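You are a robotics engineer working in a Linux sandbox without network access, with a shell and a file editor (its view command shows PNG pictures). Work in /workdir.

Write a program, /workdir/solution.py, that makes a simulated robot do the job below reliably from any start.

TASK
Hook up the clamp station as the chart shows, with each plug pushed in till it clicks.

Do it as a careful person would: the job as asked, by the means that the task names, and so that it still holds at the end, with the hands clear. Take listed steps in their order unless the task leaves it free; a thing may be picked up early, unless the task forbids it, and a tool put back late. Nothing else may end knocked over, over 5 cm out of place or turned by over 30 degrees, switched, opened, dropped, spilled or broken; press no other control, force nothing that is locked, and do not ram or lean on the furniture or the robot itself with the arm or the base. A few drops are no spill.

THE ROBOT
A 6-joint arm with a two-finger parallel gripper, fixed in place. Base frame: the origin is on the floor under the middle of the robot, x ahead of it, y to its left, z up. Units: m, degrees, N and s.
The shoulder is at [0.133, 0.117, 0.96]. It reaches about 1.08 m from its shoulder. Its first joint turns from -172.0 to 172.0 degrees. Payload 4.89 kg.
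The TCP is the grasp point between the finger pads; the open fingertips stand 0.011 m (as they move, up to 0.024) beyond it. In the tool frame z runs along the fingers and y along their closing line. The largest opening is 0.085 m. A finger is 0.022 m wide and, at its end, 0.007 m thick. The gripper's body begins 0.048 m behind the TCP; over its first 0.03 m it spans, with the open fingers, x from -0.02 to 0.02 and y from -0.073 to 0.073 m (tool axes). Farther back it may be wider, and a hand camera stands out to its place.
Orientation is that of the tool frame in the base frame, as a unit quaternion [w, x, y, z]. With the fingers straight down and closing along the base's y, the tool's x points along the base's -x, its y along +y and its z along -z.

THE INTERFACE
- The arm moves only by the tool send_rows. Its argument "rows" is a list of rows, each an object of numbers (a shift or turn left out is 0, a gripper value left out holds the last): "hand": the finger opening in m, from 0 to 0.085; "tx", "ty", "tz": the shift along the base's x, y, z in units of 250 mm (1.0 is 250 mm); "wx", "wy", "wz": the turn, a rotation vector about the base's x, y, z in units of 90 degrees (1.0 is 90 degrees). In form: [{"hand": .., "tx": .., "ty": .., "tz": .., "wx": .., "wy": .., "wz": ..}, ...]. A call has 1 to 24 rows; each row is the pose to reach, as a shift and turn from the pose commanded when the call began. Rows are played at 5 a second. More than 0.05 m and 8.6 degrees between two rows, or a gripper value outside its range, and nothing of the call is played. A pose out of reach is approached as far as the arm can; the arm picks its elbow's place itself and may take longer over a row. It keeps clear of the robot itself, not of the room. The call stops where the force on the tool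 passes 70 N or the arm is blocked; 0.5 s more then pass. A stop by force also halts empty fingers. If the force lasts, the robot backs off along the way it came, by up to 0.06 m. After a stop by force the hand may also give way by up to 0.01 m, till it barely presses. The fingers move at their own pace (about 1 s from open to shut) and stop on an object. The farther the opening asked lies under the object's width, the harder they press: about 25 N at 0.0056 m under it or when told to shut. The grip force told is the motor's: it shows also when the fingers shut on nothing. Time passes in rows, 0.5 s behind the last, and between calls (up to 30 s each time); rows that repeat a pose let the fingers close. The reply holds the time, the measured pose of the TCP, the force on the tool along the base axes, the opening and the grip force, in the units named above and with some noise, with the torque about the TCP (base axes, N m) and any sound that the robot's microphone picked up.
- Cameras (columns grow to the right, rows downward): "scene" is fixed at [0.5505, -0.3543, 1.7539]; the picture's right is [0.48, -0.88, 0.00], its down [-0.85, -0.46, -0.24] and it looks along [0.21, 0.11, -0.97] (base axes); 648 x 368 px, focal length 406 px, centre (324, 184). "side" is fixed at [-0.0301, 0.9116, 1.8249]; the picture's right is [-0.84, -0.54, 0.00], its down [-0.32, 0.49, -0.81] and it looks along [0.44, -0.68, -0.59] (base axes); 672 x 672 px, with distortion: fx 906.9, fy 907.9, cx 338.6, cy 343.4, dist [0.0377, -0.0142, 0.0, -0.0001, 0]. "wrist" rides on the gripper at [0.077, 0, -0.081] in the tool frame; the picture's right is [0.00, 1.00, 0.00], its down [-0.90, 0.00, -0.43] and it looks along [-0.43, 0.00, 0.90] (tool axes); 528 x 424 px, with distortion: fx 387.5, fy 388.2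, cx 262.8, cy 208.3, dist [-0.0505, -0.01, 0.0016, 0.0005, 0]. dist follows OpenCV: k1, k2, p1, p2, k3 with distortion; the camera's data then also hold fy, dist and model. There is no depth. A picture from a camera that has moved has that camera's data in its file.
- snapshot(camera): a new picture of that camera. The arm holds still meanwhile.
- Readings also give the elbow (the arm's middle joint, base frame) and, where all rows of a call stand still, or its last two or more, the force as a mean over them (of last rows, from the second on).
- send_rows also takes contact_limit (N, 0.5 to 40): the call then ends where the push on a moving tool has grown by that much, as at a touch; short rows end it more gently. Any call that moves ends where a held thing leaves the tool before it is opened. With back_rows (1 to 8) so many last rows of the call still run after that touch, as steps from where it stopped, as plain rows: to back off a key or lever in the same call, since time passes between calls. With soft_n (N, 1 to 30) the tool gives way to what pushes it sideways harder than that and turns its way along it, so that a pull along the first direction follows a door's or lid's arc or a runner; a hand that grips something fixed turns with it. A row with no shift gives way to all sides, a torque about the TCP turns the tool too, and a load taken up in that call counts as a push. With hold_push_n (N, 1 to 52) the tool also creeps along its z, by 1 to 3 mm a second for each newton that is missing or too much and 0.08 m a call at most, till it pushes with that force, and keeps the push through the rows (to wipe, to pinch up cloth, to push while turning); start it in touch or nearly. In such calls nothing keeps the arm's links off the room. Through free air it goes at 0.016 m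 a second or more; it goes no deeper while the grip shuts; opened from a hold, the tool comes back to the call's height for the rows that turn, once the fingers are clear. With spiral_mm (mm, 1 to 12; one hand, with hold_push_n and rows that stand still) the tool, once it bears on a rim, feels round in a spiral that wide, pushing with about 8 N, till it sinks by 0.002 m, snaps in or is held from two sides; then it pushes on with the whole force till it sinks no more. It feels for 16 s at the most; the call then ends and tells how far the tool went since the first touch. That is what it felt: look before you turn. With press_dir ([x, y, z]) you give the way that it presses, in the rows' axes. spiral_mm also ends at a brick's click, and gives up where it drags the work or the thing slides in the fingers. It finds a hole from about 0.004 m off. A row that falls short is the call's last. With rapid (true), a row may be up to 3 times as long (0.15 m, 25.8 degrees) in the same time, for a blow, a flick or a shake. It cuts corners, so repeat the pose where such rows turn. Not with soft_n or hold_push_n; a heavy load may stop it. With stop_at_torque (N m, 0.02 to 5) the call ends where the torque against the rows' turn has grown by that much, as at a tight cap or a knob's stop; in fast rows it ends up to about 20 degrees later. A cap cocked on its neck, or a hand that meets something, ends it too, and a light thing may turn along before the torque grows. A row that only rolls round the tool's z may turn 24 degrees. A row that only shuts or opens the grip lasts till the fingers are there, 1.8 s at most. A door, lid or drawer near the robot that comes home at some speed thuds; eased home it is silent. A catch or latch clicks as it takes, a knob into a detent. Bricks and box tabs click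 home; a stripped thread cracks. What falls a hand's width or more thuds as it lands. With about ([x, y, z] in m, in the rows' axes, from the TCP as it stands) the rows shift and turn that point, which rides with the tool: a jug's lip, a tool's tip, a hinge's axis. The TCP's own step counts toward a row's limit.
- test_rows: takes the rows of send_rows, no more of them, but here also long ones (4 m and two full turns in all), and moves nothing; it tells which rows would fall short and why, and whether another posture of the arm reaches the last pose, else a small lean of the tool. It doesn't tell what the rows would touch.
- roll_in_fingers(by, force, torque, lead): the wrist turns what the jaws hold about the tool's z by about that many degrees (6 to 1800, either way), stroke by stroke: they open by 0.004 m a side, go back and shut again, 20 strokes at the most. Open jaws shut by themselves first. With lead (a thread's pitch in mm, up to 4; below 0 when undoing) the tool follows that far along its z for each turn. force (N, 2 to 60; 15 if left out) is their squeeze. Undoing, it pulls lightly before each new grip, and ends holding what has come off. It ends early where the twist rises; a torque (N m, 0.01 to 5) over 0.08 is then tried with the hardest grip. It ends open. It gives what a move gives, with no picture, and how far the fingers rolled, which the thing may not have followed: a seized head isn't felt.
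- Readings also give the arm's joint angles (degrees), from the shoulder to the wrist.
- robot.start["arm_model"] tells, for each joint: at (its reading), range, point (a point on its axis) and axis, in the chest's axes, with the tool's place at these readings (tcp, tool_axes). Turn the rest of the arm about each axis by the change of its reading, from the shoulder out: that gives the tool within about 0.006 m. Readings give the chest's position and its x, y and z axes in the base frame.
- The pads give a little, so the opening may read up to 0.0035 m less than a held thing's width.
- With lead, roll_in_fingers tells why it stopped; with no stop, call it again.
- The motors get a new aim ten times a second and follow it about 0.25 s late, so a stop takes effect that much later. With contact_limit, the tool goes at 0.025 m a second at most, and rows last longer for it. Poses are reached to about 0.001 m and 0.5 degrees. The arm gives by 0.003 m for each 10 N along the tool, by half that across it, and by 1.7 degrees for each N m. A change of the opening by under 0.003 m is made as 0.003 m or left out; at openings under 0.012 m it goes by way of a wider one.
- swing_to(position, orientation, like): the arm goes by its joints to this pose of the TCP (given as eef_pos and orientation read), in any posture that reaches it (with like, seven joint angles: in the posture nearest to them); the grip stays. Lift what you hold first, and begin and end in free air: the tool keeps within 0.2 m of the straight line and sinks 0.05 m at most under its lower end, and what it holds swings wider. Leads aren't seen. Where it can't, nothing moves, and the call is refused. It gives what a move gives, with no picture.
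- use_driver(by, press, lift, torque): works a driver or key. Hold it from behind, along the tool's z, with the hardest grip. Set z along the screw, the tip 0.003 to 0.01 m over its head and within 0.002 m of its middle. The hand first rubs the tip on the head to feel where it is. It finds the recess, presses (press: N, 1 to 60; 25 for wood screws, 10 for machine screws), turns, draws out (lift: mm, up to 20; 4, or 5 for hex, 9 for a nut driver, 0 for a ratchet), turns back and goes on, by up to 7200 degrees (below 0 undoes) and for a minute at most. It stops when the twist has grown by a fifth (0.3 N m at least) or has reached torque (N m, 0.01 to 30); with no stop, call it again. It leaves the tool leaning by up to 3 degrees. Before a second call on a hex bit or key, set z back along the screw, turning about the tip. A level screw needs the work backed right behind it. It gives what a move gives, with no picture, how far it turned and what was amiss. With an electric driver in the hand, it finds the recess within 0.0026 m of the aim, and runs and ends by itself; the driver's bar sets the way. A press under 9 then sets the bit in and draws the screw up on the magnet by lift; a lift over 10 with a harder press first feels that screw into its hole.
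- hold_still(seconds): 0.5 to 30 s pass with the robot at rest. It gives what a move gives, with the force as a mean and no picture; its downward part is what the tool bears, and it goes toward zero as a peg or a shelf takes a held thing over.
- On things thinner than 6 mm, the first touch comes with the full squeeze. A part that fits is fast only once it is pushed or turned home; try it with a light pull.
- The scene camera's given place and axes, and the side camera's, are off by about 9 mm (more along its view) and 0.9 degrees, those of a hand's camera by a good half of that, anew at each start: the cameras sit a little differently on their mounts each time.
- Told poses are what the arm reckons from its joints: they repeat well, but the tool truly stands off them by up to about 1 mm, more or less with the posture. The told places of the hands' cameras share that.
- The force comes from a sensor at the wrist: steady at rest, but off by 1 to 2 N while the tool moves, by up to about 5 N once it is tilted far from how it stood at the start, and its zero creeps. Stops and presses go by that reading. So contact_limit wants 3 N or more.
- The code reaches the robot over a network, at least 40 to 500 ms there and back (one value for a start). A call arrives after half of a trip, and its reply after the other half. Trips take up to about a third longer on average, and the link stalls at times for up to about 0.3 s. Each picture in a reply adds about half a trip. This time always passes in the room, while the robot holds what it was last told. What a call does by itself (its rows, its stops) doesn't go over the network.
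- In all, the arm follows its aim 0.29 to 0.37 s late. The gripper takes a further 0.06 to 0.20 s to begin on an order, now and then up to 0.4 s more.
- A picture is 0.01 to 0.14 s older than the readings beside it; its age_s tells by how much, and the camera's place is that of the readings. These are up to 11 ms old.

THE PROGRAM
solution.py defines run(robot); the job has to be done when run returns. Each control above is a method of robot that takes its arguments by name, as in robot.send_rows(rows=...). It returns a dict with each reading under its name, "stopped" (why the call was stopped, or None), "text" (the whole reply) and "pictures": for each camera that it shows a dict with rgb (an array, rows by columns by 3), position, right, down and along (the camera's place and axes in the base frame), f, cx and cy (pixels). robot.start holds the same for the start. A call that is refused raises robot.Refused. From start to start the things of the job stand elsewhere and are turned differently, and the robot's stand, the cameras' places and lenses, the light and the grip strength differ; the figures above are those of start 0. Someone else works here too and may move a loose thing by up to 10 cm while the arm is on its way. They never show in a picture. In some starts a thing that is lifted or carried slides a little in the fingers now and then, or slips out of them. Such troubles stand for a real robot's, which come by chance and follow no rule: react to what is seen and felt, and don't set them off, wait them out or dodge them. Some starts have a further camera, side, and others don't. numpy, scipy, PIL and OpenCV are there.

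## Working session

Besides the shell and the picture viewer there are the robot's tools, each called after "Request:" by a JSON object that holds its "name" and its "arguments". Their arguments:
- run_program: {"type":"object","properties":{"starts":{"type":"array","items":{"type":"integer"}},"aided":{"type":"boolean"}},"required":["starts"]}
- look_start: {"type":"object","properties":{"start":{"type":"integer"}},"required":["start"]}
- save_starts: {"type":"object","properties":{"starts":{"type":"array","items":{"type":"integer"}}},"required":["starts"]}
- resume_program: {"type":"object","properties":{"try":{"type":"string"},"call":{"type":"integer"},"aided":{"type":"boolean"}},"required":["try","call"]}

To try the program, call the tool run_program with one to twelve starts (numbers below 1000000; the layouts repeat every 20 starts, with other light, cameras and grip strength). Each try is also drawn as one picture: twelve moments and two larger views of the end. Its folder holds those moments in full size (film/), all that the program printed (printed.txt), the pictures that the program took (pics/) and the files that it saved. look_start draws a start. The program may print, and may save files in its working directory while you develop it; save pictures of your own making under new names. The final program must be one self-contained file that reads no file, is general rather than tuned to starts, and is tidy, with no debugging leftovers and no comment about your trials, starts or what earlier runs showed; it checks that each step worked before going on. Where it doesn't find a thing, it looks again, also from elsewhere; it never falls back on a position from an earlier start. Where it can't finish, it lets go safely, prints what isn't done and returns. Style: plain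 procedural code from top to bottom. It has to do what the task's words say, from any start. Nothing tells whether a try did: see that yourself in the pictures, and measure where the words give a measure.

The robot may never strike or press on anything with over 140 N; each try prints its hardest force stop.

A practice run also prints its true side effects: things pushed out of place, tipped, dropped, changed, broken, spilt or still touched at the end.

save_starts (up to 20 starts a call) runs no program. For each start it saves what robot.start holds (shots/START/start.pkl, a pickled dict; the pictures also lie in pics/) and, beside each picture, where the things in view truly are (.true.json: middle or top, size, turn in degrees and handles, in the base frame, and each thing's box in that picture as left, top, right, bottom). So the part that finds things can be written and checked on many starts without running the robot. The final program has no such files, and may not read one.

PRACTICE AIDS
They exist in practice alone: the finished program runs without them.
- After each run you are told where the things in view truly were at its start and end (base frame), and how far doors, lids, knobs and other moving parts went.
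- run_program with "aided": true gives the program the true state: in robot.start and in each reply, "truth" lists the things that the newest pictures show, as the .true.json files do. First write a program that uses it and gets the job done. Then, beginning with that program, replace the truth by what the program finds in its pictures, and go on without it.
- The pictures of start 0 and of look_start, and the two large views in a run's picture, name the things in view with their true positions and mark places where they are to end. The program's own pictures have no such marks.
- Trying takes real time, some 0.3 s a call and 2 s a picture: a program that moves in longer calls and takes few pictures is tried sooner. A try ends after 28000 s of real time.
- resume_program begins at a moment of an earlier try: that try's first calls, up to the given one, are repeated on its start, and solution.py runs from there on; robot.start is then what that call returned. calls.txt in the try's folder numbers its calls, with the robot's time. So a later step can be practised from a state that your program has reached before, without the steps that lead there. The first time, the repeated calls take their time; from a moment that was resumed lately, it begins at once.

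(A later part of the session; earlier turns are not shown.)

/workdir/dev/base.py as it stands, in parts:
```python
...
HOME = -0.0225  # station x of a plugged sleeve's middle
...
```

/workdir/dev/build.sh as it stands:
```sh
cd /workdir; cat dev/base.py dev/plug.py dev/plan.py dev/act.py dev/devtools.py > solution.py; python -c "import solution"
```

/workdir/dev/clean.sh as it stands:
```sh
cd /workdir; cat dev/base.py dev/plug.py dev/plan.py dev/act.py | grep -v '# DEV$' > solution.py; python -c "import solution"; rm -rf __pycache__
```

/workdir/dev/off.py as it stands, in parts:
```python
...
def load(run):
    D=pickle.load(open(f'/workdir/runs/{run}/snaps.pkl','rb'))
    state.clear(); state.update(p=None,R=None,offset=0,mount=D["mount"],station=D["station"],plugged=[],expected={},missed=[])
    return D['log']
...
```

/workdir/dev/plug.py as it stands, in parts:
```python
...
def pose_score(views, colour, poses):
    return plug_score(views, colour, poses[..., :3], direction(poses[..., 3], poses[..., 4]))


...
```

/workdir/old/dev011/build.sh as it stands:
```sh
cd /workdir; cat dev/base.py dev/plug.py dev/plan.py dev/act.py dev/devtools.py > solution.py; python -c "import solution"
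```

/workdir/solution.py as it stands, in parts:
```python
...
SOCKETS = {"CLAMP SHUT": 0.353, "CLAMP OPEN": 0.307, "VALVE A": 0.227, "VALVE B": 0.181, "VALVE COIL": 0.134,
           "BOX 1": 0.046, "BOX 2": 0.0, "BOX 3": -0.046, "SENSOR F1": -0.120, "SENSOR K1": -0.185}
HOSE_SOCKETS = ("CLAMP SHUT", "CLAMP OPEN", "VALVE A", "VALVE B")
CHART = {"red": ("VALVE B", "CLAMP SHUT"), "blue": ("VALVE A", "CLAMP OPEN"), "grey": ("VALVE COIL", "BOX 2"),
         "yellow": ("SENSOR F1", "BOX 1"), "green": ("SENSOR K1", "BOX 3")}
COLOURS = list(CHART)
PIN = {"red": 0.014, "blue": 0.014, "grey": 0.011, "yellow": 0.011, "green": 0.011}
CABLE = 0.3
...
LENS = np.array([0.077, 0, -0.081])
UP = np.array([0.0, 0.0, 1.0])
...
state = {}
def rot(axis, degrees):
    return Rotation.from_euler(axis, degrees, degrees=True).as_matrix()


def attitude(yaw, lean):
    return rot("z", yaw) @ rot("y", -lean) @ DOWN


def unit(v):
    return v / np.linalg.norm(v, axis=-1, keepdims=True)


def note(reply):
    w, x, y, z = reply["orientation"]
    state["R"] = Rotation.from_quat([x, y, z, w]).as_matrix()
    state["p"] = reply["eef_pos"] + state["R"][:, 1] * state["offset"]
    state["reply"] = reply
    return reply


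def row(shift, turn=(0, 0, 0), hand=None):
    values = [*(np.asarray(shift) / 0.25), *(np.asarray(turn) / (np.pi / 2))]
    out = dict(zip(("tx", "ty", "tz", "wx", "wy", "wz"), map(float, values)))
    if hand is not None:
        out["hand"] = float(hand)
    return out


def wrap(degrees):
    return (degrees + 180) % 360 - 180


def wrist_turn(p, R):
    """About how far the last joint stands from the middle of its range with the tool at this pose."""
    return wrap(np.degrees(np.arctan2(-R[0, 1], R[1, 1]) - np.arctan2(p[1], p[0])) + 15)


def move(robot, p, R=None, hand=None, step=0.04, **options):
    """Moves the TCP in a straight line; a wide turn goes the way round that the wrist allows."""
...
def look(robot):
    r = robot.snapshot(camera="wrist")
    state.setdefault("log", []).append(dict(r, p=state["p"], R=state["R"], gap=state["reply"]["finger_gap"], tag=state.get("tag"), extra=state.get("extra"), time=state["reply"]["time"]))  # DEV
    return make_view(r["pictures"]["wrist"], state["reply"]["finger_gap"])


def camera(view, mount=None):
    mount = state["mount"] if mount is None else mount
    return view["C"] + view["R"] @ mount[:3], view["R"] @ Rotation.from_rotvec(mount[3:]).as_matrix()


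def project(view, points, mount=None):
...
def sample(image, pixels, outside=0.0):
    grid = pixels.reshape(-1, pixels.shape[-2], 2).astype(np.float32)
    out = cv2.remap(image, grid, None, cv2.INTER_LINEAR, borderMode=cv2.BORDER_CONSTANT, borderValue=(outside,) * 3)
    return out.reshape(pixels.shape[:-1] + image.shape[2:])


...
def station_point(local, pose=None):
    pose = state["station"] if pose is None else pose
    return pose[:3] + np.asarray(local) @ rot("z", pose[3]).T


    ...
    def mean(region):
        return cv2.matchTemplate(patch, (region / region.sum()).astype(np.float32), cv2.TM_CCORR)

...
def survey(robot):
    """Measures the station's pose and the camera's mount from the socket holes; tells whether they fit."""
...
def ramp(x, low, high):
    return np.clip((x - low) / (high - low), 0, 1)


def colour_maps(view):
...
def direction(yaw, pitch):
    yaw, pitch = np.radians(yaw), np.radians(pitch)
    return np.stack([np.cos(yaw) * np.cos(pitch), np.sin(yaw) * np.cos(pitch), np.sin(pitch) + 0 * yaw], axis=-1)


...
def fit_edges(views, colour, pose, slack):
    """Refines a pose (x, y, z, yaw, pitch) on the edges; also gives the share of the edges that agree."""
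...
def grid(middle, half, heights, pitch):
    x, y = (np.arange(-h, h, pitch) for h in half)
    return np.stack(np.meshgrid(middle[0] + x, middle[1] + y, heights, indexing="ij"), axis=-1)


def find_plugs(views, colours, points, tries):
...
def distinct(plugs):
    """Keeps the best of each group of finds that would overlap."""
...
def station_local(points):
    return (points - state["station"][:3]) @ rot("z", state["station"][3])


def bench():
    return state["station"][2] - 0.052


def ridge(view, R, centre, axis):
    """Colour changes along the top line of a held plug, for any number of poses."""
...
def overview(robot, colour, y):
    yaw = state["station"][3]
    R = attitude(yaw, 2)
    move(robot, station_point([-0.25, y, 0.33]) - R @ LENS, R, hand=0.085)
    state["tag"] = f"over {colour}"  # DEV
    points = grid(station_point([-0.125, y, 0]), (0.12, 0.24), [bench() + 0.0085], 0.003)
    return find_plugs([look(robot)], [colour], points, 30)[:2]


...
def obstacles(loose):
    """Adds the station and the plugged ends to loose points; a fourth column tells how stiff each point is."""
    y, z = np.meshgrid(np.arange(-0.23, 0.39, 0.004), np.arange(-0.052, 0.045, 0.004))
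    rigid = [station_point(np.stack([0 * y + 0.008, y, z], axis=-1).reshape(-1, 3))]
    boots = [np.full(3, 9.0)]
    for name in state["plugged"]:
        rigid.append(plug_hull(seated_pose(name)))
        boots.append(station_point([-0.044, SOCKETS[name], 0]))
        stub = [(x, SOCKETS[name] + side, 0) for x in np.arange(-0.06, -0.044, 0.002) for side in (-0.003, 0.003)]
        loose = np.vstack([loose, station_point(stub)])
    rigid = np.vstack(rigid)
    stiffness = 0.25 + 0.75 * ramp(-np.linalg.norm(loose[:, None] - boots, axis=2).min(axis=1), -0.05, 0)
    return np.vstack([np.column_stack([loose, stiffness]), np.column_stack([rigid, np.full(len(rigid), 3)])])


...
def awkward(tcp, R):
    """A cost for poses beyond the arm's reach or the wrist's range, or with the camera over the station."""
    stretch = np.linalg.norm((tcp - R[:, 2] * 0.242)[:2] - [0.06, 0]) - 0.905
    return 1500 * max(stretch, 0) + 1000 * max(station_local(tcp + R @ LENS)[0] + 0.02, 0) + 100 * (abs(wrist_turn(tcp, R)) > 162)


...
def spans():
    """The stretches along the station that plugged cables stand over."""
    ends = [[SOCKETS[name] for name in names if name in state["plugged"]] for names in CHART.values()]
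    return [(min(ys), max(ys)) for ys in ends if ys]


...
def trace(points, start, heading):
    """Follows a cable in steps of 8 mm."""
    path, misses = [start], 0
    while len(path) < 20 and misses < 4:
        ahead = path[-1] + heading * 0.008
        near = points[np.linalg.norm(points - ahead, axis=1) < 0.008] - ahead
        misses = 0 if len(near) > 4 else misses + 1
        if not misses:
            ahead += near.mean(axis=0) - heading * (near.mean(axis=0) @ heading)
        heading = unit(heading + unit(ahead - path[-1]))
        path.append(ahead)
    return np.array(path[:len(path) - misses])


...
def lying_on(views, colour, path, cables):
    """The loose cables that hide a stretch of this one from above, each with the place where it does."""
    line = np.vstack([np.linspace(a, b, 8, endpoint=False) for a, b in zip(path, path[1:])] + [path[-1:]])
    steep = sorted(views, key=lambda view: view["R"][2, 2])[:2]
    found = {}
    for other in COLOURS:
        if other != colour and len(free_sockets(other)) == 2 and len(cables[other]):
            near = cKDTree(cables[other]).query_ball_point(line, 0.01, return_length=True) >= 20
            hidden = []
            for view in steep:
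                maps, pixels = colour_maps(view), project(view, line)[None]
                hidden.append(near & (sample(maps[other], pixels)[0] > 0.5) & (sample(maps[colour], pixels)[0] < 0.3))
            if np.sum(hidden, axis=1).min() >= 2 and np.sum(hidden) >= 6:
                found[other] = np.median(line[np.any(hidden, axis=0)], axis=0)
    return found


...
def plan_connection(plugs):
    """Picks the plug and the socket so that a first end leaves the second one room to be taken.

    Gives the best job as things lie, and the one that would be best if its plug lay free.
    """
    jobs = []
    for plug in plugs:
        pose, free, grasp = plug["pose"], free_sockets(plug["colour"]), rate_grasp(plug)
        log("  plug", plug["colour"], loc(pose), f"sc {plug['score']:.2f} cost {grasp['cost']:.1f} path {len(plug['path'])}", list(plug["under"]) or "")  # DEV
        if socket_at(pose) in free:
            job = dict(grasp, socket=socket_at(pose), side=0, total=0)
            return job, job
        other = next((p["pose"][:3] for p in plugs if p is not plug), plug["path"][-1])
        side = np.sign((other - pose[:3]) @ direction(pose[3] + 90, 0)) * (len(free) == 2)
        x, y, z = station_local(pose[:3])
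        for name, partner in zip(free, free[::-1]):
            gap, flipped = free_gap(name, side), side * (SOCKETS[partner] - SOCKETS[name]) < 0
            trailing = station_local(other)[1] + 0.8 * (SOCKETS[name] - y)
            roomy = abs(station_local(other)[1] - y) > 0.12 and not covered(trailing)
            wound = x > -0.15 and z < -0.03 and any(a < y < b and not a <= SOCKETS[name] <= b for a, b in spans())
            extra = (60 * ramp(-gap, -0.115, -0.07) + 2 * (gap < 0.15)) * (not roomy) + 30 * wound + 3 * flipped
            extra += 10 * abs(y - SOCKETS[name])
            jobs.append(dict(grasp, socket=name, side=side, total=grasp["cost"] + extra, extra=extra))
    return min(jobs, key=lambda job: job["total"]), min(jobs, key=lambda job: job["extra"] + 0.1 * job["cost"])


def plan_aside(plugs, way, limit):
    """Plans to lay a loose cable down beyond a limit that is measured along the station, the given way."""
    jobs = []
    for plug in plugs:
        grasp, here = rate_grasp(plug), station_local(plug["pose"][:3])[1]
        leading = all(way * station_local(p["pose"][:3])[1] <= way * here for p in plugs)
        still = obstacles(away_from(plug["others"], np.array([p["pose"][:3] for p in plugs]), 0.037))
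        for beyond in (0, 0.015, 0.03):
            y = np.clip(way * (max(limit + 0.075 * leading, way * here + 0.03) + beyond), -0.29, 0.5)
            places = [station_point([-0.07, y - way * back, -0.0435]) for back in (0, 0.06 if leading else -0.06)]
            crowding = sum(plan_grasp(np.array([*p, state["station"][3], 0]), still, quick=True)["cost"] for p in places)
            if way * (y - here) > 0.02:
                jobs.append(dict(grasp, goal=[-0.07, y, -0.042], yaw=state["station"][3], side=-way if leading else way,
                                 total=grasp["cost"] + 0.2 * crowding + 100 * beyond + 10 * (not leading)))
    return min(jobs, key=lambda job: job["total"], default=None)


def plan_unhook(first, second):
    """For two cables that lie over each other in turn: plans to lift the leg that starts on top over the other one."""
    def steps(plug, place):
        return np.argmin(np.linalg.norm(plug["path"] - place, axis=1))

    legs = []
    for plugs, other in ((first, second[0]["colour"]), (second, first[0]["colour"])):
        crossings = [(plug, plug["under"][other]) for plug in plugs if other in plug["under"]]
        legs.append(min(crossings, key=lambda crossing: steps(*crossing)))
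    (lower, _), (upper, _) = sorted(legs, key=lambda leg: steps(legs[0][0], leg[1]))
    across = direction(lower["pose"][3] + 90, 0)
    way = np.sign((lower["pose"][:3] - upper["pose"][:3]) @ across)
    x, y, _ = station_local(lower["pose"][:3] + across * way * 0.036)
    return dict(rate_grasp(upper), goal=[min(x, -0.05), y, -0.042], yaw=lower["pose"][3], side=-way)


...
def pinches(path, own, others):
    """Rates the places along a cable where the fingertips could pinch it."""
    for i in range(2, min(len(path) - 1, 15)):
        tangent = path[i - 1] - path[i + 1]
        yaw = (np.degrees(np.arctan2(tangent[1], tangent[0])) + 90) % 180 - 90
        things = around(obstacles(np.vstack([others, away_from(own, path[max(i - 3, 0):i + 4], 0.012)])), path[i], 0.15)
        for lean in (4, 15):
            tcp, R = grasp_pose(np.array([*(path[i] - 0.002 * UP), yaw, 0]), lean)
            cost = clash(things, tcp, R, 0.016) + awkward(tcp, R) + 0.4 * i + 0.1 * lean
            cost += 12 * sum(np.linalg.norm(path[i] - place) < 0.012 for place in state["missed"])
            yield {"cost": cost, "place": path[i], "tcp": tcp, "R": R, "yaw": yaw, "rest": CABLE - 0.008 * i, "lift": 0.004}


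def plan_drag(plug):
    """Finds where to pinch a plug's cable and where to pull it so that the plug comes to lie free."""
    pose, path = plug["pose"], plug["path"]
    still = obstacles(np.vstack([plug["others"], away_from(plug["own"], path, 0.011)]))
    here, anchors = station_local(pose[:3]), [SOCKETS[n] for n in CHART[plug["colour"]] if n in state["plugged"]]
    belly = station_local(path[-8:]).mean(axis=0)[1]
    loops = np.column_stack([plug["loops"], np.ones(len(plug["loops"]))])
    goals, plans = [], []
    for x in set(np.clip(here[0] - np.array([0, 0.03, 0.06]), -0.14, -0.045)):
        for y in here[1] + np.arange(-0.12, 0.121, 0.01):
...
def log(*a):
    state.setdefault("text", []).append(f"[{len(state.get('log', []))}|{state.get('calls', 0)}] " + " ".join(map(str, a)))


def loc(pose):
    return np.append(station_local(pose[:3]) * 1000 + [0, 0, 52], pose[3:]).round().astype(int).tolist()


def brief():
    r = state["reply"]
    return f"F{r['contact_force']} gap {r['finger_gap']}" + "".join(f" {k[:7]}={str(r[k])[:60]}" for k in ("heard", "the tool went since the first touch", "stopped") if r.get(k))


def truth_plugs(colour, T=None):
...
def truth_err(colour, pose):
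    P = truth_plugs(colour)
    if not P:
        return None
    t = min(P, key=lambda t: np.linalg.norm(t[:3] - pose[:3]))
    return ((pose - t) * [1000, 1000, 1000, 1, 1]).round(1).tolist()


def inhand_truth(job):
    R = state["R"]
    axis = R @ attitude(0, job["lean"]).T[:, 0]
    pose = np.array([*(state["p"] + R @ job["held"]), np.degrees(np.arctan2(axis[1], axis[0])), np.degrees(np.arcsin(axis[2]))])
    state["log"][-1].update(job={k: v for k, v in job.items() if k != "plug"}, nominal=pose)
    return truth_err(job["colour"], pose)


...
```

```bash
cd /workdir; cat > dev/plan.py <<'EOF'


# ---- Finding cables and what lies on them ----

def free_sockets(colour):
    return [name for name in CHART[colour] if name not in state["plugged"]]


def seated_pose(name):
    return np.array([*station_point([HOME, SOCKETS[name], 0]), state["station"][3], 0])


def socket_at(pose):
    """The socket that a plug at this pose sticks in, if any."""
    local = station_local(pose[:3])
    return next((n for n, y in SOCKETS.items() if np.linalg.norm((local - [-0.027, y, 0]) * [0.7, 1, 1]) < 0.008), None)


def overview(robot, colour, y):
    """The likeliest plugs of a colour in one picture of the bench before this part of the station."""
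    R = attitude(state["station"][3], 2)
    move(robot, station_point([-0.25, y, 0.33]) - R @ LENS, R, hand=0.085)
    state["tag"] = f"over {colour}"  # DEV
    points = grid(station_point([-0.125, y, 0]), (0.12, 0.24), [bench() + 0.0085], 0.003)
    return find_plugs([look(robot)], colour, points, 30)[:2]


def scan(robot, middle):
    """Takes four pictures of a place on the bench from different sides."""
    yaw, views = state["station"][3], []
    middle = np.array([middle[0], middle[1], bench()])
    order = 1 if state["p"][1] > middle[1] else -1
    state["tag"] = "scan"; state["extra"] = dict(middle=middle, plugged=list(state["plugged"]))  # DEV
    for x, y, z, turn, lean in ((-0.18, 0.14, 0.27, -25, 10), (-0.05, 0.05, 0.32, 0, -17),
                                (-0.05, -0.05, 0.32, 0, -17), (-0.18, -0.14, 0.27, 25, 10))[::order]:
        R = attitude(yaw + turn, lean)
        move(robot, middle + rot("z", yaw) @ [x, y, z] - R @ LENS, R, hand=0.085)
        views.append(look(robot))
    return views


def dense(points):
    return points[cKDTree(points).query_ball_point(points, 0.0061, return_length=True) >= 8]


def cable_points(views, middle):
    """Points over the bench that no view contradicts: per colour, those that three views show and those that two do."""
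    points = grid(middle - [0.04, 0, 0], (0.12, 0.14), bench() + np.arange(0.0025, 0.1, 0.002), 0.002)
    votes = np.zeros((len(points), len(COLOURS)), np.int8)
    for done, view in enumerate(views, 1):
        maps, C = colour_maps(view), camera(view)[0]
        verdicts = np.dstack([np.where(maps["open " + c] < 0.5, 0, np.where(maps[c] > 0.5, 1, -9)) for c in COLOURS])
        floor = cv2.morphologyEx(np.maximum(maps["grey"], maps["dark"]), cv2.MORPH_OPEN, np.ones((35, 35))) > 0.3
        verdicts[cv2.dilate(floor.astype(np.uint8), np.ones((13, 13))) > 0, COLOURS.index("grey")] = 0
        verdicts = np.pad(verdicts.astype(np.int8), ((1, 1), (1, 1), (0, 0)))
        u, v = np.clip(np.rint(project(view, points)).astype(int) + 1, 0, np.array(verdicts.shape[1::-1]) - 1).T
        behind = station_local(C + (points - C) * ((bench() - C[2]) / (points[:, 2:] - C[2])))
        votes += np.minimum(verdicts[v, u], behind[:, :1] < 0.002)  # the station's own colours don't count
        alive = votes.max(axis=1) >= max(done + 2 - len(views), 0)
        points, votes = points[alive], votes[alive]
    return [{c: dense(points[votes[:, i] >= least]) for i, c in enumerate(COLOURS)} for least in (3, 2)]


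def plug_hull(pose):
    """Points on a plug's surface, from its boot to its pin."""
    along = np.arange(-0.0215, 0.036, 0.003)[:, None]
    radius = np.interp(along, [-0.0215, -0.0125, -0.0115, 0.0225, 0.0235], [0.0034, 0.0053, 0.0085, 0.0085, 0.0035])
    angles = np.linspace(0, 2 * np.pi, 12, endpoint=False)
    local = np.stack(np.broadcast_arrays(along, radius * np.cos(angles), radius * np.sin(angles)), axis=-1)
    return pose[:3] + local.reshape(-1, 3) @ (rot("z", pose[3]) @ rot("y", -pose[4])).T


def unexplained(points, views, colour, pose, radius, rear, nose):
    """Keeps the points that some view shows in their colour and not in line with a rod at this pose."""
    axis, apart = direction(*pose[3:]), np.zeros(len(points), bool)
    for view in views:
        maps, sight = colour_maps(view), unit(points - camera(view)[0])
        offset = points - pose[:3]
        offset -= sight * (offset * sight).sum(axis=1, keepdims=True)
        slanted = axis - sight * (sight @ axis)[:, None]
        along = np.clip((offset * slanted).sum(axis=1) / (slanted ** 2).sum(axis=1), -rear, nose)
        shown = sample(maps[colour] * maps["open " + colour], project(view, points)) > 0.25
        apart |= shown & (np.linalg.norm(offset - slanted * along[:, None], axis=1) > radius)
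    return points[apart]


def around(points, place, reach):
    return points[np.linalg.norm(points[:, :3] - place[:3], axis=1) < reach]


def away_from(points, path, distance):
    return points[np.linalg.norm(points[:, None] - path, axis=2).min(axis=1) > distance]


def trace(points, start, heading):
    """Follows a cable in steps of 8 mm."""
    path, misses = [start], 0
    while len(path) < 20 and misses < 4:
        ahead = path[-1] + heading * 0.008
        near = around(points, ahead, 0.008) - ahead
        misses = 0 if len(near) > 4 else misses + 1
        if not misses:
            ahead += near.mean(axis=0) - heading * (near.mean(axis=0) @ heading)
        heading = unit(heading + unit(ahead - path[-1]))
        path.append(ahead)
    return np.array(path[:len(path) - misses])


def lying_on(views, colour, path, cables):
    """The loose cables that hide a stretch of this one from above, each with the place where it does."""
    line = np.vstack([np.linspace(a, b, 8, endpoint=False) for a, b in zip(path, path[1:])] + [path[-1:]])
    steep = sorted(views, key=lambda view: view["R"][2, 2])[:2]
    found = {}
    for other in COLOURS:
        if other != colour and len(free_sockets(other)) == 2 and len(cables[other]):
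            near = cKDTree(cables[other]).query_ball_point(line, 0.01, return_length=True) >= 20
            hidden = []
            for view in steep:
                maps, pixels = colour_maps(view), project(view, line)
                hidden.append(near & (sample(maps[other], pixels) > 0.5) & (sample(maps[colour], pixels) < 0.3))
            if np.sum(hidden, axis=1).min() >= 2 and np.sum(hidden) >= 6:
                found[other] = np.median(line[np.any(hidden, axis=0)], axis=0)
    return found


def study(views, colour, middle):
    """Gives the loose plugs of a colour round a place, each with its cable's course and what lies in the way."""
    points = grid(middle, (0.08, 0.1), bench() + np.arange(0.0085, 0.08, 0.004), 0.004)
    plugs = [plug for c in COLOURS for plug in find_plugs(views, c, points, 10)]
    for plug in plugs:
        plug["pose"], edges = fit_edges(views, plug["colour"], plug["pose"], [0.003, 0.003, 0.003, 10, 10])
        plug["score"] += edges / 4
    plugs = distinct([plug for plug in plugs if plug["score"] > 0.85])
    cables, faint = cable_points(views, middle)
    for plug in plugs:
        cables = {c: unexplained(cables[c], views, c, plug["pose"], 0.0115, 0.012, 0.027) for c in COLOURS}
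    mine = [plug for plug in plugs if plug["colour"] == colour and socket_at(plug["pose"]) not in state["plugged"]]
    for plug in mine:
        axis = direction(*plug["pose"][3:])
        plug["own"] = unexplained(cables[colour], views, colour, plug["pose"], 0.009, 0.04, 0)
        plug["path"] = trace(faint[colour], plug["pose"][:3] - axis * 0.022, -axis)
        plug["under"] = lying_on(views, colour, plug["path"], cables)
        plug["others"] = np.vstack([cables[c] for c in COLOURS if c != colour]
                                   + [plug_hull(p["pose"]) for p in plugs if p is not plug])
        plug["loops"] = np.vstack([cables[c] for c in COLOURS if not free_sockets(c)] + [np.zeros((0, 3))])
    state["study"] = dict(views=views, cables=cables, plugs=plugs, middle=middle)  # DEV
    return mine[:len(free_sockets(colour))]


def among(plugs, place):
    return any(np.linalg.norm((place - plug["pose"][:3]) * [1, 1, 0.3]) < 0.016 for plug in plugs)


def look_round(robot, colour, place, known):
    """Adds the loose plugs of a colour that lie round a place to the known ones."""
    new = [plug for plug in study(scan(robot, place), colour, place) if not among(known, plug["pose"][:3])]
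    return (known + new)[:len(free_sockets(colour))]


def locate(robot, colour):
    """Finds the loose plugs of a cable: where one was just left, then all along the bench, then before its sockets."""
    plugs, spotted, free = [], [], free_sockets(colour)
    if colour in state["expected"]:
        plugs = look_round(robot, colour, state["expected"].pop(colour), plugs)
    between = np.mean([SOCKETS[name] for name in CHART[colour]])
    for y in sorted((-0.2, 0.07, 0.34), key=lambda y: abs(y - between)):
        if max(len(plugs), sum(plug["score"] > 0.83 for plug in spotted)) < len(free):
            spotted = distinct(spotted + overview(robot, colour, y))
    places = [plug["pose"][:3] for plug in spotted]
    if not plugs and len(places) > 1 and np.linalg.norm(places[0] - places[1]) < 0.13:
        plugs = look_round(robot, colour, (places[0] + places[1]) / 2, plugs)
    for place in places:
        if len(plugs) < len(free) and not among(plugs, place):
            plugs = look_round(robot, colour, place, plugs)
    for name in free:
        if not plugs:
            plugs = look_round(robot, colour, station_point([-0.08, SOCKETS[name], 0]), plugs)
    return plugs


# ---- Planning; costs count about one for each mm that the hand would cut into something ----

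def obstacles(loose):
    """Adds the station and the plugged ends to loose points; a fourth column tells how stiff each point is."""
    y, z = np.meshgrid(np.arange(-0.23, 0.39, 0.004), np.arange(-0.052, 0.045, 0.004))
    rigid = [station_point(np.column_stack([np.full(y.size, 0.008), y.ravel(), z.ravel()]))]
    for name in state["plugged"]:
        rigid.append(plug_hull(seated_pose(name)))
        stub = [(x, SOCKETS[name] + side, 0) for x in np.arange(-0.06, -0.044, 0.002) for side in (-0.003, 0.003)]
        loose = np.vstack([loose, station_point(stub)])
    rigid, stiffness = np.vstack(rigid), np.full(len(loose), 0.25)
    for name in state["plugged"]:
        to_boot = np.linalg.norm(loose - station_point([-0.044, SOCKETS[name], 0]), axis=1)
        stiffness = np.maximum(stiffness, 1 - 15 * to_boot)
    return np.vstack([np.column_stack([loose, stiffness]), np.column_stack([rigid, np.full(len(rigid), 3)])])


def grasp_pose(pose, lean, ahead=0.0):
    """The tool's pose for taking a thing with the very fingertips, which stay just clear of the bench."""
    R = attitude(pose[3], lean + pose[4])
    tilt = np.radians(abs(lean + pose[4]))
    past = (min(pose[2] - bench() - 0.0015, 0.009) - 0.011 * np.sin(tilt)) / np.cos(tilt)
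    return pose[:3] + direction(*pose[3:]) * ahead - R[:, 2] * (0.024 - past), R


def overlap(depths):
    """The mean of the four greatest depths, in mm."""
    return 1000 * np.sort(np.append(np.maximum(depths, 0), np.zeros(4)))[-4:].mean()


def clash(things, tcp, R, gap):
    """How far fingers, linkage and camera cut into things on their way in along the tool's axis."""
    u, v, w = ((things[:, :3] - tcp) @ R).T
    back = 0.024 - w
    thick = np.interp(back, [0.036, 0.04, 0.1, 0.11], [0.011, 0.02, 0.02, 0.04])
    wide = gap / 2 + np.interp(back, [0, 0.018, 0.035, 0.048, 0.07, 0.1], [0.007, 0.009, 0.017, 0.031, 0.036, 0.05])
    tips = np.minimum.reduce([0.012 - abs(u), gap / 2 + 0.008 - abs(v), back + 0.001])
    body = np.minimum.reduce([thick + 0.001 - abs(u), wide + 0.001 - abs(v), back + 0.001])
    lens = np.minimum.reduce([0.025 - abs(u - LENS[0]), 0.025 - abs(v), LENS[2] + 0.012 - w])
    return 2 * overlap(tips) + overlap(np.maximum(body, lens) * things[:, 3])


def hooks(points, pose, R):
    """How far things lie over the nose of a plug that is lifted along the tool's axis."""
    frame = np.column_stack([direction(*pose[3:]), R[:, 1], -R[:, 2]])
    along, side, above = np.linalg.solve(frame, (points - pose[:3]).T)
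    return overlap(np.minimum.reduce([along, 0.037 - along, 0.009 - abs(side), above]))


def awkward(tcp, R):
    """A cost for poses beyond the arm's reach or the wrist's range, or with the camera over the station."""
    stretch = np.linalg.norm((tcp - R[:, 2] * 0.242)[:2] - [0.06, 0]) - 0.905
    overhang = station_local(tcp + R @ LENS)[0] + 0.02
    return 1500 * max(stretch, 0) + 1000 * max(overhang, 0) + 100 * (abs(wrist_turn(tcp, R)) > 162)


def missed(place, reach):
    return 12 * sum(np.linalg.norm(place - spot) < reach for spot in state["missed"])


def plan_grasp(pose, things, leans, aheads, openings):
    """The cheapest grasp of a plug among these leans, shifts along it, and openings with their shifts across it."""
    things, grasps = around(things, pose, 0.15), []
    for lean in leans:
        for ahead in aheads:
            centre, R = grasp_pose(pose, lean, ahead)
            base = 0.12 * abs(lean - 15) + max(abs(lean + pose[4] - 10) - 24, 0) + 400 * abs(ahead)
            base += awkward(centre, R) + hooks(things[things[:, 3] < 3, :3], pose, R)
            for gap, aside in openings:
                cost = base + 100 * (0.034 - gap + abs(aside)) + clash(things, centre + R[:, 1] * aside, R, gap)
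                grasps.append({"cost": cost, "pose": pose, "lean": lean, "ahead": ahead, "gap": gap, "aside": aside})
    return min(grasps, key=lambda grasp: grasp["cost"])


def crowding(x, y, things):
    """What it would cost to take a plug that lay straight on the bench at this place before the station."""
    pose = np.array([*station_point([x, y, -0.0435]), state["station"][3], 0])
    return plan_grasp(pose, things, (15, 30), (0,), [(0.028, 0)])["cost"]


def rate_grasp(plug):
    """The best grasp of a plug; places where the fingers failed to get down cost more."""
    things = obstacles(np.vstack([plug["own"], plug["others"]]))
    openings = (0.034, 0), (0.028, 0), (0.024, 0), (0.028, 0.002), (0.028, -0.002)
    grasp = plan_grasp(plug["pose"], things, (15, 10, 22, 30), (0, -0.004, 0.004), openings)
    return dict(grasp, cost=grasp["cost"] + missed(plug["pose"][:3], 0.008), plug=plug, colour=plug["colour"])


def free_gap(name, side):
    """The distance from a socket to the next plugged one on a side."""
    gaps = [(SOCKETS[other] - SOCKETS[name]) * side for other in state["plugged"]]
    return min([gap for gap in gaps if gap > 0], default=1)


def spans():
    """The stretches along the station that plugged cables stand over."""
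    ends = [[SOCKETS[name] for name in names if name in state["plugged"]] for names in CHART.values()]
    return [(min(ys), max(ys)) for ys in ends if ys]


def covered(*ys):
    return any(low < max(ys) + 0.035 and high > min(ys) - 0.035 for low, high in spans())


def plan_connection(plugs):
    """Picks the plug and the socket so that a first end leaves the second one room to be taken.

    Gives the best job as things lie, and the one that would be best if its plug lay free. A job's side tells
    where along the station the cable's other end trails; it is 0 once that end is plugged.
    """
    jobs = []
    for plug in plugs:
        pose, free, grasp = plug["pose"], free_sockets(plug["colour"]), rate_grasp(plug)
        log("  plug", plug["colour"], loc(pose), f"sc {plug['score']:.2f} cost {grasp['cost']:.1f} path {len(plug['path'])}", list(plug["under"]) or "")  # DEV
        if socket_at(pose) in free:
            job = dict(grasp, socket=socket_at(pose), side=0, total=0)
            return job, job
        other = next((p["pose"][:3] for p in plugs if p is not plug), plug["path"][-1])
        side = np.sign((other - pose[:3]) @ direction(pose[3] + 90, 0)) * (len(free) == 2)
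        (x, y, z), other_y = station_local(pose[:3]), station_local(other)[1]
        for name, partner in zip(free, free[::-1]):
            goal, gap = SOCKETS[name], free_gap(name, side)
            roomy = abs(other_y - y) > 0.12 and not covered(other_y + 0.8 * (goal - y))
            cramped = 0 if roomy else 60 * ramp(-gap, -0.115, -0.07) + 2 * (gap < 0.15)
            wound = x > -0.15 and z < -0.03 and any(a < y < b and not a <= goal <= b for a, b in spans())
            flipped = side * (SOCKETS[partner] - goal) < 0
            extra = cramped + 30 * wound + 3 * flipped + 10 * abs(y - goal)
            jobs.append(dict(grasp, socket=name, side=side, total=grasp["cost"] + extra, extra=extra))
    return min(jobs, key=lambda job: job["total"]), min(jobs, key=lambda job: job["extra"] + 0.1 * job["cost"])


def outward(colour):
    """The way along the station in which a cable is out of the others' way."""
    return 1 if CHART[colour][0] in HOSE_SOCKETS else -1


def plan_aside(plugs, way, limit):
    """Plans to lay a loose cable down beyond a limit that is measured along the station, the given way."""
    jobs = []
    for plug in plugs:
        grasp, here = rate_grasp(plug), station_local(plug["pose"][:3])[1]
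        leading = all(way * station_local(p["pose"][:3])[1] <= way * here for p in plugs)
        side = -way if leading else way
        still = obstacles(away_from(plug["others"], np.array([p["pose"][:3] for p in plugs]), 0.037))
        for beyond in (0, 0.015, 0.03):
            y = np.clip(way * (max(limit + 0.075 * leading, way * here + 0.03) + beyond), -0.29, 0.5)
            if way * (y - here) > 0.02:
                later = crowding(-0.07, y, still) + crowding(-0.07, y + 0.06 * side, still)
                total = grasp["cost"] + 0.2 * later + 100 * beyond + 10 * (not leading)
                jobs.append(dict(grasp, goal=[-0.07, y, -0.042], side=side, total=total))
    return min(jobs, key=lambda job: job["total"], default=None)


def plan_unhook(first, second):
    """For two cables that lie over each other in turn: plans to lift the leg that starts on top over the other one."""
    def steps(plug, place):
        return np.argmin(np.linalg.norm(plug["path"] - place, axis=1))

    legs = []
    for plugs, other in ((first, second[0]["colour"]), (second, first[0]["colour"])):
        crossings = [(plug, plug["under"][other]) for plug in plugs if other in plug["under"]]
        legs.append(min(crossings, key=lambda crossing: steps(*crossing)))
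    (lower, _), (upper, _) = sorted(legs, key=lambda leg: steps(legs[0][0], leg[1]))
    across = direction(lower["pose"][3] + 90, 0)
    way = np.sign((lower["pose"][:3] - upper["pose"][:3]) @ across)
    x, y, _ = station_local(lower["pose"][:3] + across * way * 0.036)
    return dict(rate_grasp(upper), goal=[min(x, -0.05), y, -0.042], yaw=lower["pose"][3], side=-way)


def pinches(path, own, others):
    """Rates the places along a cable where the fingertips could pinch it."""
    found = []
    for i in range(2, min(len(path) - 1, 15)):
        tangent = path[i - 1] - path[i + 1]
        yaw = (np.degrees(np.arctan2(tangent[1], tangent[0])) + 90) % 180 - 90
        rest = away_from(own, path[max(i - 3, 0):i + 4], 0.012)
        things = around(obstacles(np.vstack([others, rest])), path[i], 0.15)
        for lean in (4, 15):
            tcp, R = grasp_pose(np.array([*(path[i] - 0.002 * UP), yaw, 0]), lean)
            cost = clash(things, tcp, R, 0.016) + awkward(tcp, R) + 0.4 * i + 0.1 * lean + missed(path[i], 0.012)
            found.append({"cost": cost, "place": path[i], "tcp": tcp, "R": R, "slack": CABLE - 0.008 * i})
    return found


def plan_drag(plug):
    """Finds where to pinch a plug's cable and where to pull it so that the plug comes to lie free."""
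    pose, path, lift = plug["pose"], plug["path"], 0.004
    still = obstacles(np.vstack([plug["others"], away_from(plug["own"], path, 0.011)]))
    loops = np.column_stack([plug["loops"], np.ones(len(plug["loops"]))])
    anchors = [SOCKETS[name] for name in CHART[plug["colour"]] if name in state["plugged"]]
    here, belly = station_local(pose[:3]), station_local(path[-8:]).mean(axis=0)[1]
    turn = np.clip(wrap(state["station"][3] - pose[3]), -60, 60)
    goals, plans = [], []
    for x in set(np.clip(here[0] - np.array([0, 0.03, 0.06]), -0.14, -0.045)):
        for y in here[1] + np.arange(-0.12, 0.121, 0.01):
            goal = station_point([x, y, -0.0435])
            distance = np.linalg.norm(goal - pose[:3])
            cost = crowding(-0.04 if anchors else x, y, still) + 20 * distance + 200 * max(0.03 - distance, 0)
            for anchor in anchors:
                spread = (y - anchor) * np.sign(belly - anchor)
                cost += 200 * max(spread - 0.095, 0.07 - spread, 0)
            goals.append((cost, goal))
    for pinch in pinches(path, plug["own"], np.vstack([plug["others"], plug_hull(pose)])):
        tcp, near = pinch["tcp"], around(still, pinch["tcp"], 0.22)
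        for cost, goal in sorted(goals, key=lambda entry: entry[0])[:16]:
            end = goal + rot("z", turn) @ (tcp - pose[:3])
            end[2] = tcp[2] + lift
            sweep = [(tcp + (end - tcp) * s, rot("z", turn * s) @ pinch["R"]) for s in np.arange(1, 10) / 9]
            cost += pinch["cost"] + max(clash(near, *at, 0.008) for at in sweep[2::3]) + awkward(*sweep[-1])
            cost += 60 * np.linalg.norm(end - tcp) * np.mean([clash(loops, *at, 0.008) for at in sweep])
            for anchor in anchors:
                stretch = np.linalg.norm(end - station_point([-0.044, anchor, -0.02]))
                cost += 500 * max(stretch - 0.8 * pinch["slack"], 0)
            plans.append(dict(pinch, cost=cost, end=end, turn=turn, lift=lift, goal=goal))
    return min(plans, key=lambda plan: plan["cost"], default=None)


def plan_fetch(robot, colour):
    """For a plug that is nowhere to be seen: plans to swing the cable's rearmost part in from the bench's edge."""
    plugged = [name for name in CHART[colour] if name in state["plugged"]]
    anchor = np.mean([SOCKETS[name] for name in plugged or CHART[colour]])
    for y in (anchor, anchor - 0.16, anchor + 0.16):
        middle = station_point([-0.19, y, -0.052])
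        cables = cable_points(scan(robot, middle), middle)[0]
        own = cables.pop(colour)
        low = own[(own[:, 2] < bench() + 0.03) & (station_local(own)[:, 0] > -0.25)]
        if len(low) < 40 or np.sum(station_local(low)[:, 0] < -0.21) < 10:
            continue
        rear = around(low, low[np.argsort(station_local(low)[:, 0])[10]], 0.006).mean(axis=0)
        heading = unit((around(own[own[:, 0] > rear[0]], rear, 0.025) - rear).sum(axis=0))
        plans = pinches(trace(own, rear, heading), own, np.vstack(list(cables.values())))
        if plans:
            plan, pivot = min(plans, key=lambda plan: plan["cost"]), station_point([-0.06, anchor, 0])
            arm = station_local(plan["tcp"]) - station_local(pivot)
            turn = -np.sign(arm[1]) * max(60 - abs(np.degrees(np.arctan2(arm[1], -arm[0]))), 15)
            end = pivot + rot("z", turn) @ (plan["tcp"] - pivot) * [0.8, 0.8, 1]
            return dict(plan, end=end + 0.01 * UP, turn=turn * 1.2, lift=0.07, goal=None)
    return None
EOF
cat > dev/act.py <<'EOF'


# ---- Handling plugs and cables ----

def grip(robot, opening):
    return note(robot.send_rows(rows=[row([0, 0, 0], hand=opening)] * 2))["finger_gap"]


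def holding():
    """Whether the fingers stand a sleeve's width apart."""
    return 0.0135 < state["reply"]["finger_gap"] < 0.019


def arrived(p):
    return np.linalg.norm(state["p"] - p) < 0.003


def held_at(job):
    """The held plug's sleeve in station coordinates."""
    return station_local(state["p"] + state["R"] @ job["held"])


def withdraw(robot):
    """Draws the hand out from among the cables, trying other ways where it catches on one."""
    back, across = -state["R"][:, 2], state["R"][:, 1]
    for way in (back, UP, unit(UP + 0.4 * across), unit(UP - 0.4 * across), unit(2 * UP - back), back, UP):
        rise = bench() + 0.13 - state["p"][2]
        if rise < 0.003 or not move(robot, state["p"] + way * rise / way[2], step=0.015, contact_limit=8)["stopped"]:
            break
        log("  CAUGHT", loc(state["p"]), brief())  # DEV
        move(robot, state["p"] - way * 0.008, step=0.004, contact_limit=8)
    move(robot, state["p"] + UP * max(bench() + 0.18 - state["p"][2], 0), step=0.02)


def pick(robot, job):
    """Checks from close above that the plug still lies there and grips its sleeve; tells whether it holds it."""
    pose, colour = job["pose"], job["colour"]
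    tcp, R = grasp_pose(pose, job["lean"], job["ahead"])
    hover = tcp - R[:, 2] * 0.08
    move(robot, hover + UP * 0.05, R, hand=job["gap"])
    move(robot, hover, R, contact_limit=10)
    state["tag"] = "hover"  # DEV
    view = look(robot)
    seen, _ = fit_edges([view], colour, pose, [0.003, 0.003, 0.0002, 8, 1])
    log(f"  hover sc {pose_score([view], colour, seen):.2f} e {_:.2f} d", ((seen - pose) * [1000, 1000, 1000, 1, 1]).round(1), "err", truth_err(colour, seen))  # DEV
    if pose_score([view], colour, seen) < 0.65:
        print(f"The {colour} plug is not seen where it lay.")
        return False
    tcp, R = grasp_pose(seen, job["lean"], job["ahead"])
    target = tcp + R[:, 1] * job["aside"]
    move(robot, target - R[:, 2] * 0.07, R, contact_limit=10)
    move(robot, target, R, step=0.01, contact_limit=10)
    log("  down", ((state["p"] - target) * 1000).round(1), brief())  # DEV
    if not arrived(target):
        print(f"The fingers met something on their way down to the {colour} plug.")
        state["missed"].append(pose[:3])
        return False
    grip(robot, 0)
    state["tag"] = "gripped"  # DEV
    job["held"] = R.T @ (seen[:3] - tcp)
    job["ridge"] = ridge(look(robot), job["held"], job["lean"], np.zeros((1, 2)))[0]
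    log("  grip", brief(), "inhand", inhand_truth(job))  # DEV
    if not holding():
        print(f"The fingers did not shut on the {colour} plug.")
    return holding()


def bring(robot, job, place, R):
    """Moves the held plug's sleeve to a place in station coordinates; tells whether it got there."""
    target = station_point(place) - R @ job["held"]
    if np.linalg.norm(state["p"] - target) > 0.0007 or not np.allclose(R, state["R"], atol=0.01):
        move(robot, target, R, step=0.02, contact_limit=12)
        if state["reply"]["stopped"] or not arrived(target): log("  bring", ((state["p"] - target) * 1000).round(1), brief())  # DEV
    there = np.linalg.norm(state["p"] - target) < 0.006
    if not (holding() and there):
        print(f"The {job['colour']} plug", "was held up on its way." if holding() else "slipped out of the fingers.")
    return holding() and there


def carry(robot, job, goal, detour):
    """Takes the held plug to a place before the station, by way of a detour along it.

    A first end stays low, so that the other end trails on the bench, and comes out from under plugged cables
    before it rises; a second end goes over them.
    """
    R, upright = state["R"], attitude(job.get("yaw", state["station"][3]), job["lean"])
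    (x, _, z), start, first = goal, held_at(job), job["side"] != 0
    loosened = np.array([min(start[0], -0.048), start[1], start[2] + 0.004])
    level = max((0.02 if covered(start[1], detour) else -0.02) if first else 0.035, start[2] + 0.005)
    away = -R[:, 2] @ rot("z", state["station"][3])
    lane = next((start[1] + d for d in (0, 0.015, -0.015, 0.03, -0.03) if not covered(start[1] + d)), None)
    if first and level > 0 and start[0] < -0.1 and start[2] < -0.025 and lane is not None:
        low = loosened + away * (-0.02 - loosened[2]) / away[2]
        level = 0.02 if covered(lane, detour) else -0.02
        path = [(low, R), ([low[0], lane, -0.02], R), ([-0.07, lane, -0.02], upright), ([-0.07, lane, level], upright)]
    else:
        path = [(loosened, R), (loosened + away * (level - loosened[2]) / away[2], R)]
    onward = [min(path[-1][0][0], x - 0.01), detour, level], [x, detour, level], [x, detour, min(level, z)], goal
    for place, turn in path + [(place, upright) for place in onward]:
        if not bring(robot, job, place, turn):
            return False
    return True


def follow_slide(robot, job):
    """Measures how the plug has slid and tilted in the fingers since it was gripped."""
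    changes = np.array([(slide, tilt) for slide in np.arange(-0.003, 0.009, 0.00025) for tilt in range(-16, 35)])
    state["tag"] = "pre"  # DEV
    match = ridge(look(robot), job["held"], job["lean"], changes) @ job["ridge"]
    best = np.argmax(match - np.minimum((changes[:, 1] / 60) ** 2, 0.12))
    log(f"  slide {changes[best, 0] * 1000:.1f} tilt {changes[best, 1]} match {match[best]:.2f}", "inhand", inhand_truth(job))  # DEV
    if match[best] > 0.6:
        job["held"] = job["held"] + [0, 0, changes[best, 0]]
        job["lean"] -= changes[best, 1]


def shortfall(job):
    return HOME - held_at(job)[0]


def push(robot, job, short, limit):
    """Pushes the held plug straight ahead until it is that short of home or the force has grown by the limit."""
    way = direction(state["station"][3], 0) * (shortfall(job) - short)
    count = int(np.clip(np.linalg.norm(way) / 0.001, 1, 24))
    reply = note(robot.send_rows(rows=[row(way * (i + 1) / count) for i in range(count)], contact_limit=limit))
    log(f"  push{limit} short {shortfall(job) * 1000:.1f} off", ((held_at(job)[1:] - [SOCKETS[job["socket"]], 0]) * 1000).round(1), brief())  # DEV
    return reply


def insert(robot, job):
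    """Enters the pin gently, feeling for the hole if it meets the rim, and pushes it home; tells whether it is.

    A plug that was taken up already sticking in its socket may have clicked before, and counts by its depth.
    """
    pin, replies = PIN[job["colour"]], []
    if shortfall(job) > pin:
        replies.append(push(robot, job, pin - 0.005, 7))
    if shortfall(job) > pin - 0.003:
        axis = direction(state["station"][3], 0).tolist()
        replies.append(note(robot.send_rows(rows=[row([0, 0, 0])] * 10, hold_push_n=22, spiral_mm=4, press_dir=axis)))
        log(f"  SPIRAL short {shortfall(job) * 1000:.1f}", brief())  # DEV
    if not any(reply.get("heard") for reply in replies) and shortfall(job) < pin - 0.002:
        replies.append(push(robot, job, -0.009, 26))
    state["tag"] = "pushed"; look(robot)  # DEV
    log("  done inhand", inhand_truth(job), [loc(t) for t in truth_plugs(job["colour"])])  # DEV
    if any(reply.get("heard") for reply in replies) and shortfall(job) < 0.004:
        return True
    if socket_at(job["pose"]) == job["socket"] and shortfall(job) < 0.001:
        return True
    print(f"The {job['colour']} plug did not click into {job['socket']}.")
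    _, y, z = held_at(job)
    if holding() and np.hypot(y - SOCKETS[job["socket"]], z) > 0.006:
        bring(robot, job, [-0.055, y, z], state["R"])
    return False


def let_go(robot, job):
    """Opens the fingers, with a plug that is in no socket first lowered to the bench; gives the plug's place."""
    place = state["p"] + state["R"][:, 2] * 0.02
    x, y, z = station_local(place)
    if holding() and "held" in job and x < -0.04 and z > -0.038:
        bring(robot, job, [x, y, -0.042], state["R"])
    grip(robot, max(min(state["reply"]["finger_gap"], job["gap"]), 0.026))
    withdraw(robot)
    return place


def plug_in(robot, job):
    """Takes a plug and pushes it into its socket, or pushes home one that already sticks in it."""
    name, side, yaw = job["socket"], job["side"], state["station"][3]
    y = SOCKETS[name]
    log(f"{name} <- {job['colour']}", loc(job["pose"]), {k: round(float(job[k]), 3) for k in ("cost", "total", "lean", "ahead", "gap", "side")})  # DEV
    if not pick(robot, job):
        return False
    if socket_at(job["pose"]) == name:
        bring(robot, job, [station_local(job["pose"][:3])[0], y, 0], attitude(yaw, job["lean"]))
        return holding() and insert(robot, job)
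    if not carry(robot, job, [-0.05, y, 0], y + side * 0.03 * (free_gap(name, side) > 0.15)):
        return False
    follow_slide(robot, job)
    front = [HOME - PIN[job["colour"]] - 0.005, y, 0.001]
    return bring(robot, job, front, attitude(yaw, job["lean"])) and insert(robot, job)


def connect(robot, job):
    """Tries one plug in its socket, lets go of it and notes where to look next."""
    home = plug_in(robot, job)
    place = let_go(robot, job)
    if home:
        state["plugged"].append(job["socket"])
        place = station_point([-0.04, SOCKETS[job["socket"]] + 0.06 * job["side"], 0])
    if not home or job["side"]:
        state["expected"][job["colour"]] = place


def lay_aside(robot, job):
    """Moves a loose cable along the bench by one of its plugs."""
    log("ASIDE", job["colour"], loc(job["pose"]), f"to {np.round(job['goal'][:2], 3)} cost {job['cost']:.1f} total {job.get('total', 0):.1f}")  # DEV
    if pick(robot, job):
        carry(robot, job, job["goal"], job["goal"][1])
    place = let_go(robot, job)
    state["expected"][job["colour"]] = place + direction(state["station"][3] + 90, 0) * 0.03 * job["side"]


def drag(robot, colour, plan):
    """Pinches a cable and pulls it so that its plug comes out into the open; gives way where the cable resists."""
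    tcp, R, turned = plan["tcp"], plan["R"], rot("z", plan["turn"]) @ plan["R"]
    log("DRAG", colour, "->", plan["goal"] is not None and loc(plan["goal"]), "at", loc(plan["place"]), "to", loc(plan["end"]), f"turn {plan['turn']:.0f} cost {plan['cost']:.1f}")  # DEV
    move(robot, tcp - R[:, 2] * 0.08 + UP * 0.05, R, hand=0.016)
    move(robot, tcp - R[:, 2] * 0.08, R, contact_limit=8)
    state["tag"] = "draghover"; look(robot)  # DEV
    move(robot, tcp + R[:, 2] * 0.0015, R, step=0.01, contact_limit=8)
    log("  down", ((state["p"] - tcp) * 1000).round(1), brief())  # DEV
    if arrived(tcp) and 0.002 < grip(robot, 0) < 0.008:
        above = np.array([*plan["end"][:2], tcp[2] + plan["lift"]])
        for place, turn in ((tcp + UP * plan["lift"], R), (above, turned), (plan["end"], turned)):
            start = state["p"]
            if not arrived(place) and move(robot, place, turn, step=0.005, contact_limit=6)["stopped"]:
                log("  pulled STOP", ((state["p"] - plan["end"]) * 1000).round(1), brief())  # DEV
                move(robot, state["p"] + np.clip(start - state["p"], -0.012, 0.012), step=0.004, contact_limit=8)
                break
        state["tag"] = "dragged"; look(robot)  # DEV
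        if plan["goal"] is not None:
            state["expected"][colour] = plan["goal"]
    else:
        log("  no pinch", brief())  # DEV
        print(f"The fingers did not get hold of the {colour} cable.")
        state["missed"].append(plan["place"])
    grip(robot, 0.016)
    withdraw(robot)


# ---- The job ----

def uncover(robot, plugs):
    """Moves a loose cable that lies across these plugs' cable off it, or unhooks the two; tells whether it tried."""
    colour = plugs[0]["colour"]
    for other in dict.fromkeys(name for plug in plugs for name in plug["under"]):
        upper = locate(robot, other)
        if any(colour in plug["under"] for plug in upper):
            log("LINKED", other)  # DEV
            job = plan_unhook(plugs, upper)
        else:
            way = outward(other)
            extent = station_local(np.vstack([plug["path"] for plug in plugs]))[:, 1]
            job = plan_aside(upper, way, max(way * extent) + 0.03)
        if job and job["cost"] < 20:
            lay_aside(robot, job)
            state["expected"][colour] = np.mean([plug["pose"][:3] for plug in plugs], axis=0)
            return True
    return False


def make_room(robot, plugs, wanted):
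    """Brings the wanted plug out into the open, by the cable's other plug or by the cable; tells whether it tried."""
    colour = wanted["colour"]
    if len(plugs) == 2:
        way = outward(colour)
        job = plan_aside(plugs, way, max((way * SOCKETS[name] + 0.05 for name in state["plugged"]), default=-1))
        if job and job["total"] < 10:
            lay_aside(robot, job)
            return True
    plan = plan_drag(wanted["plug"])
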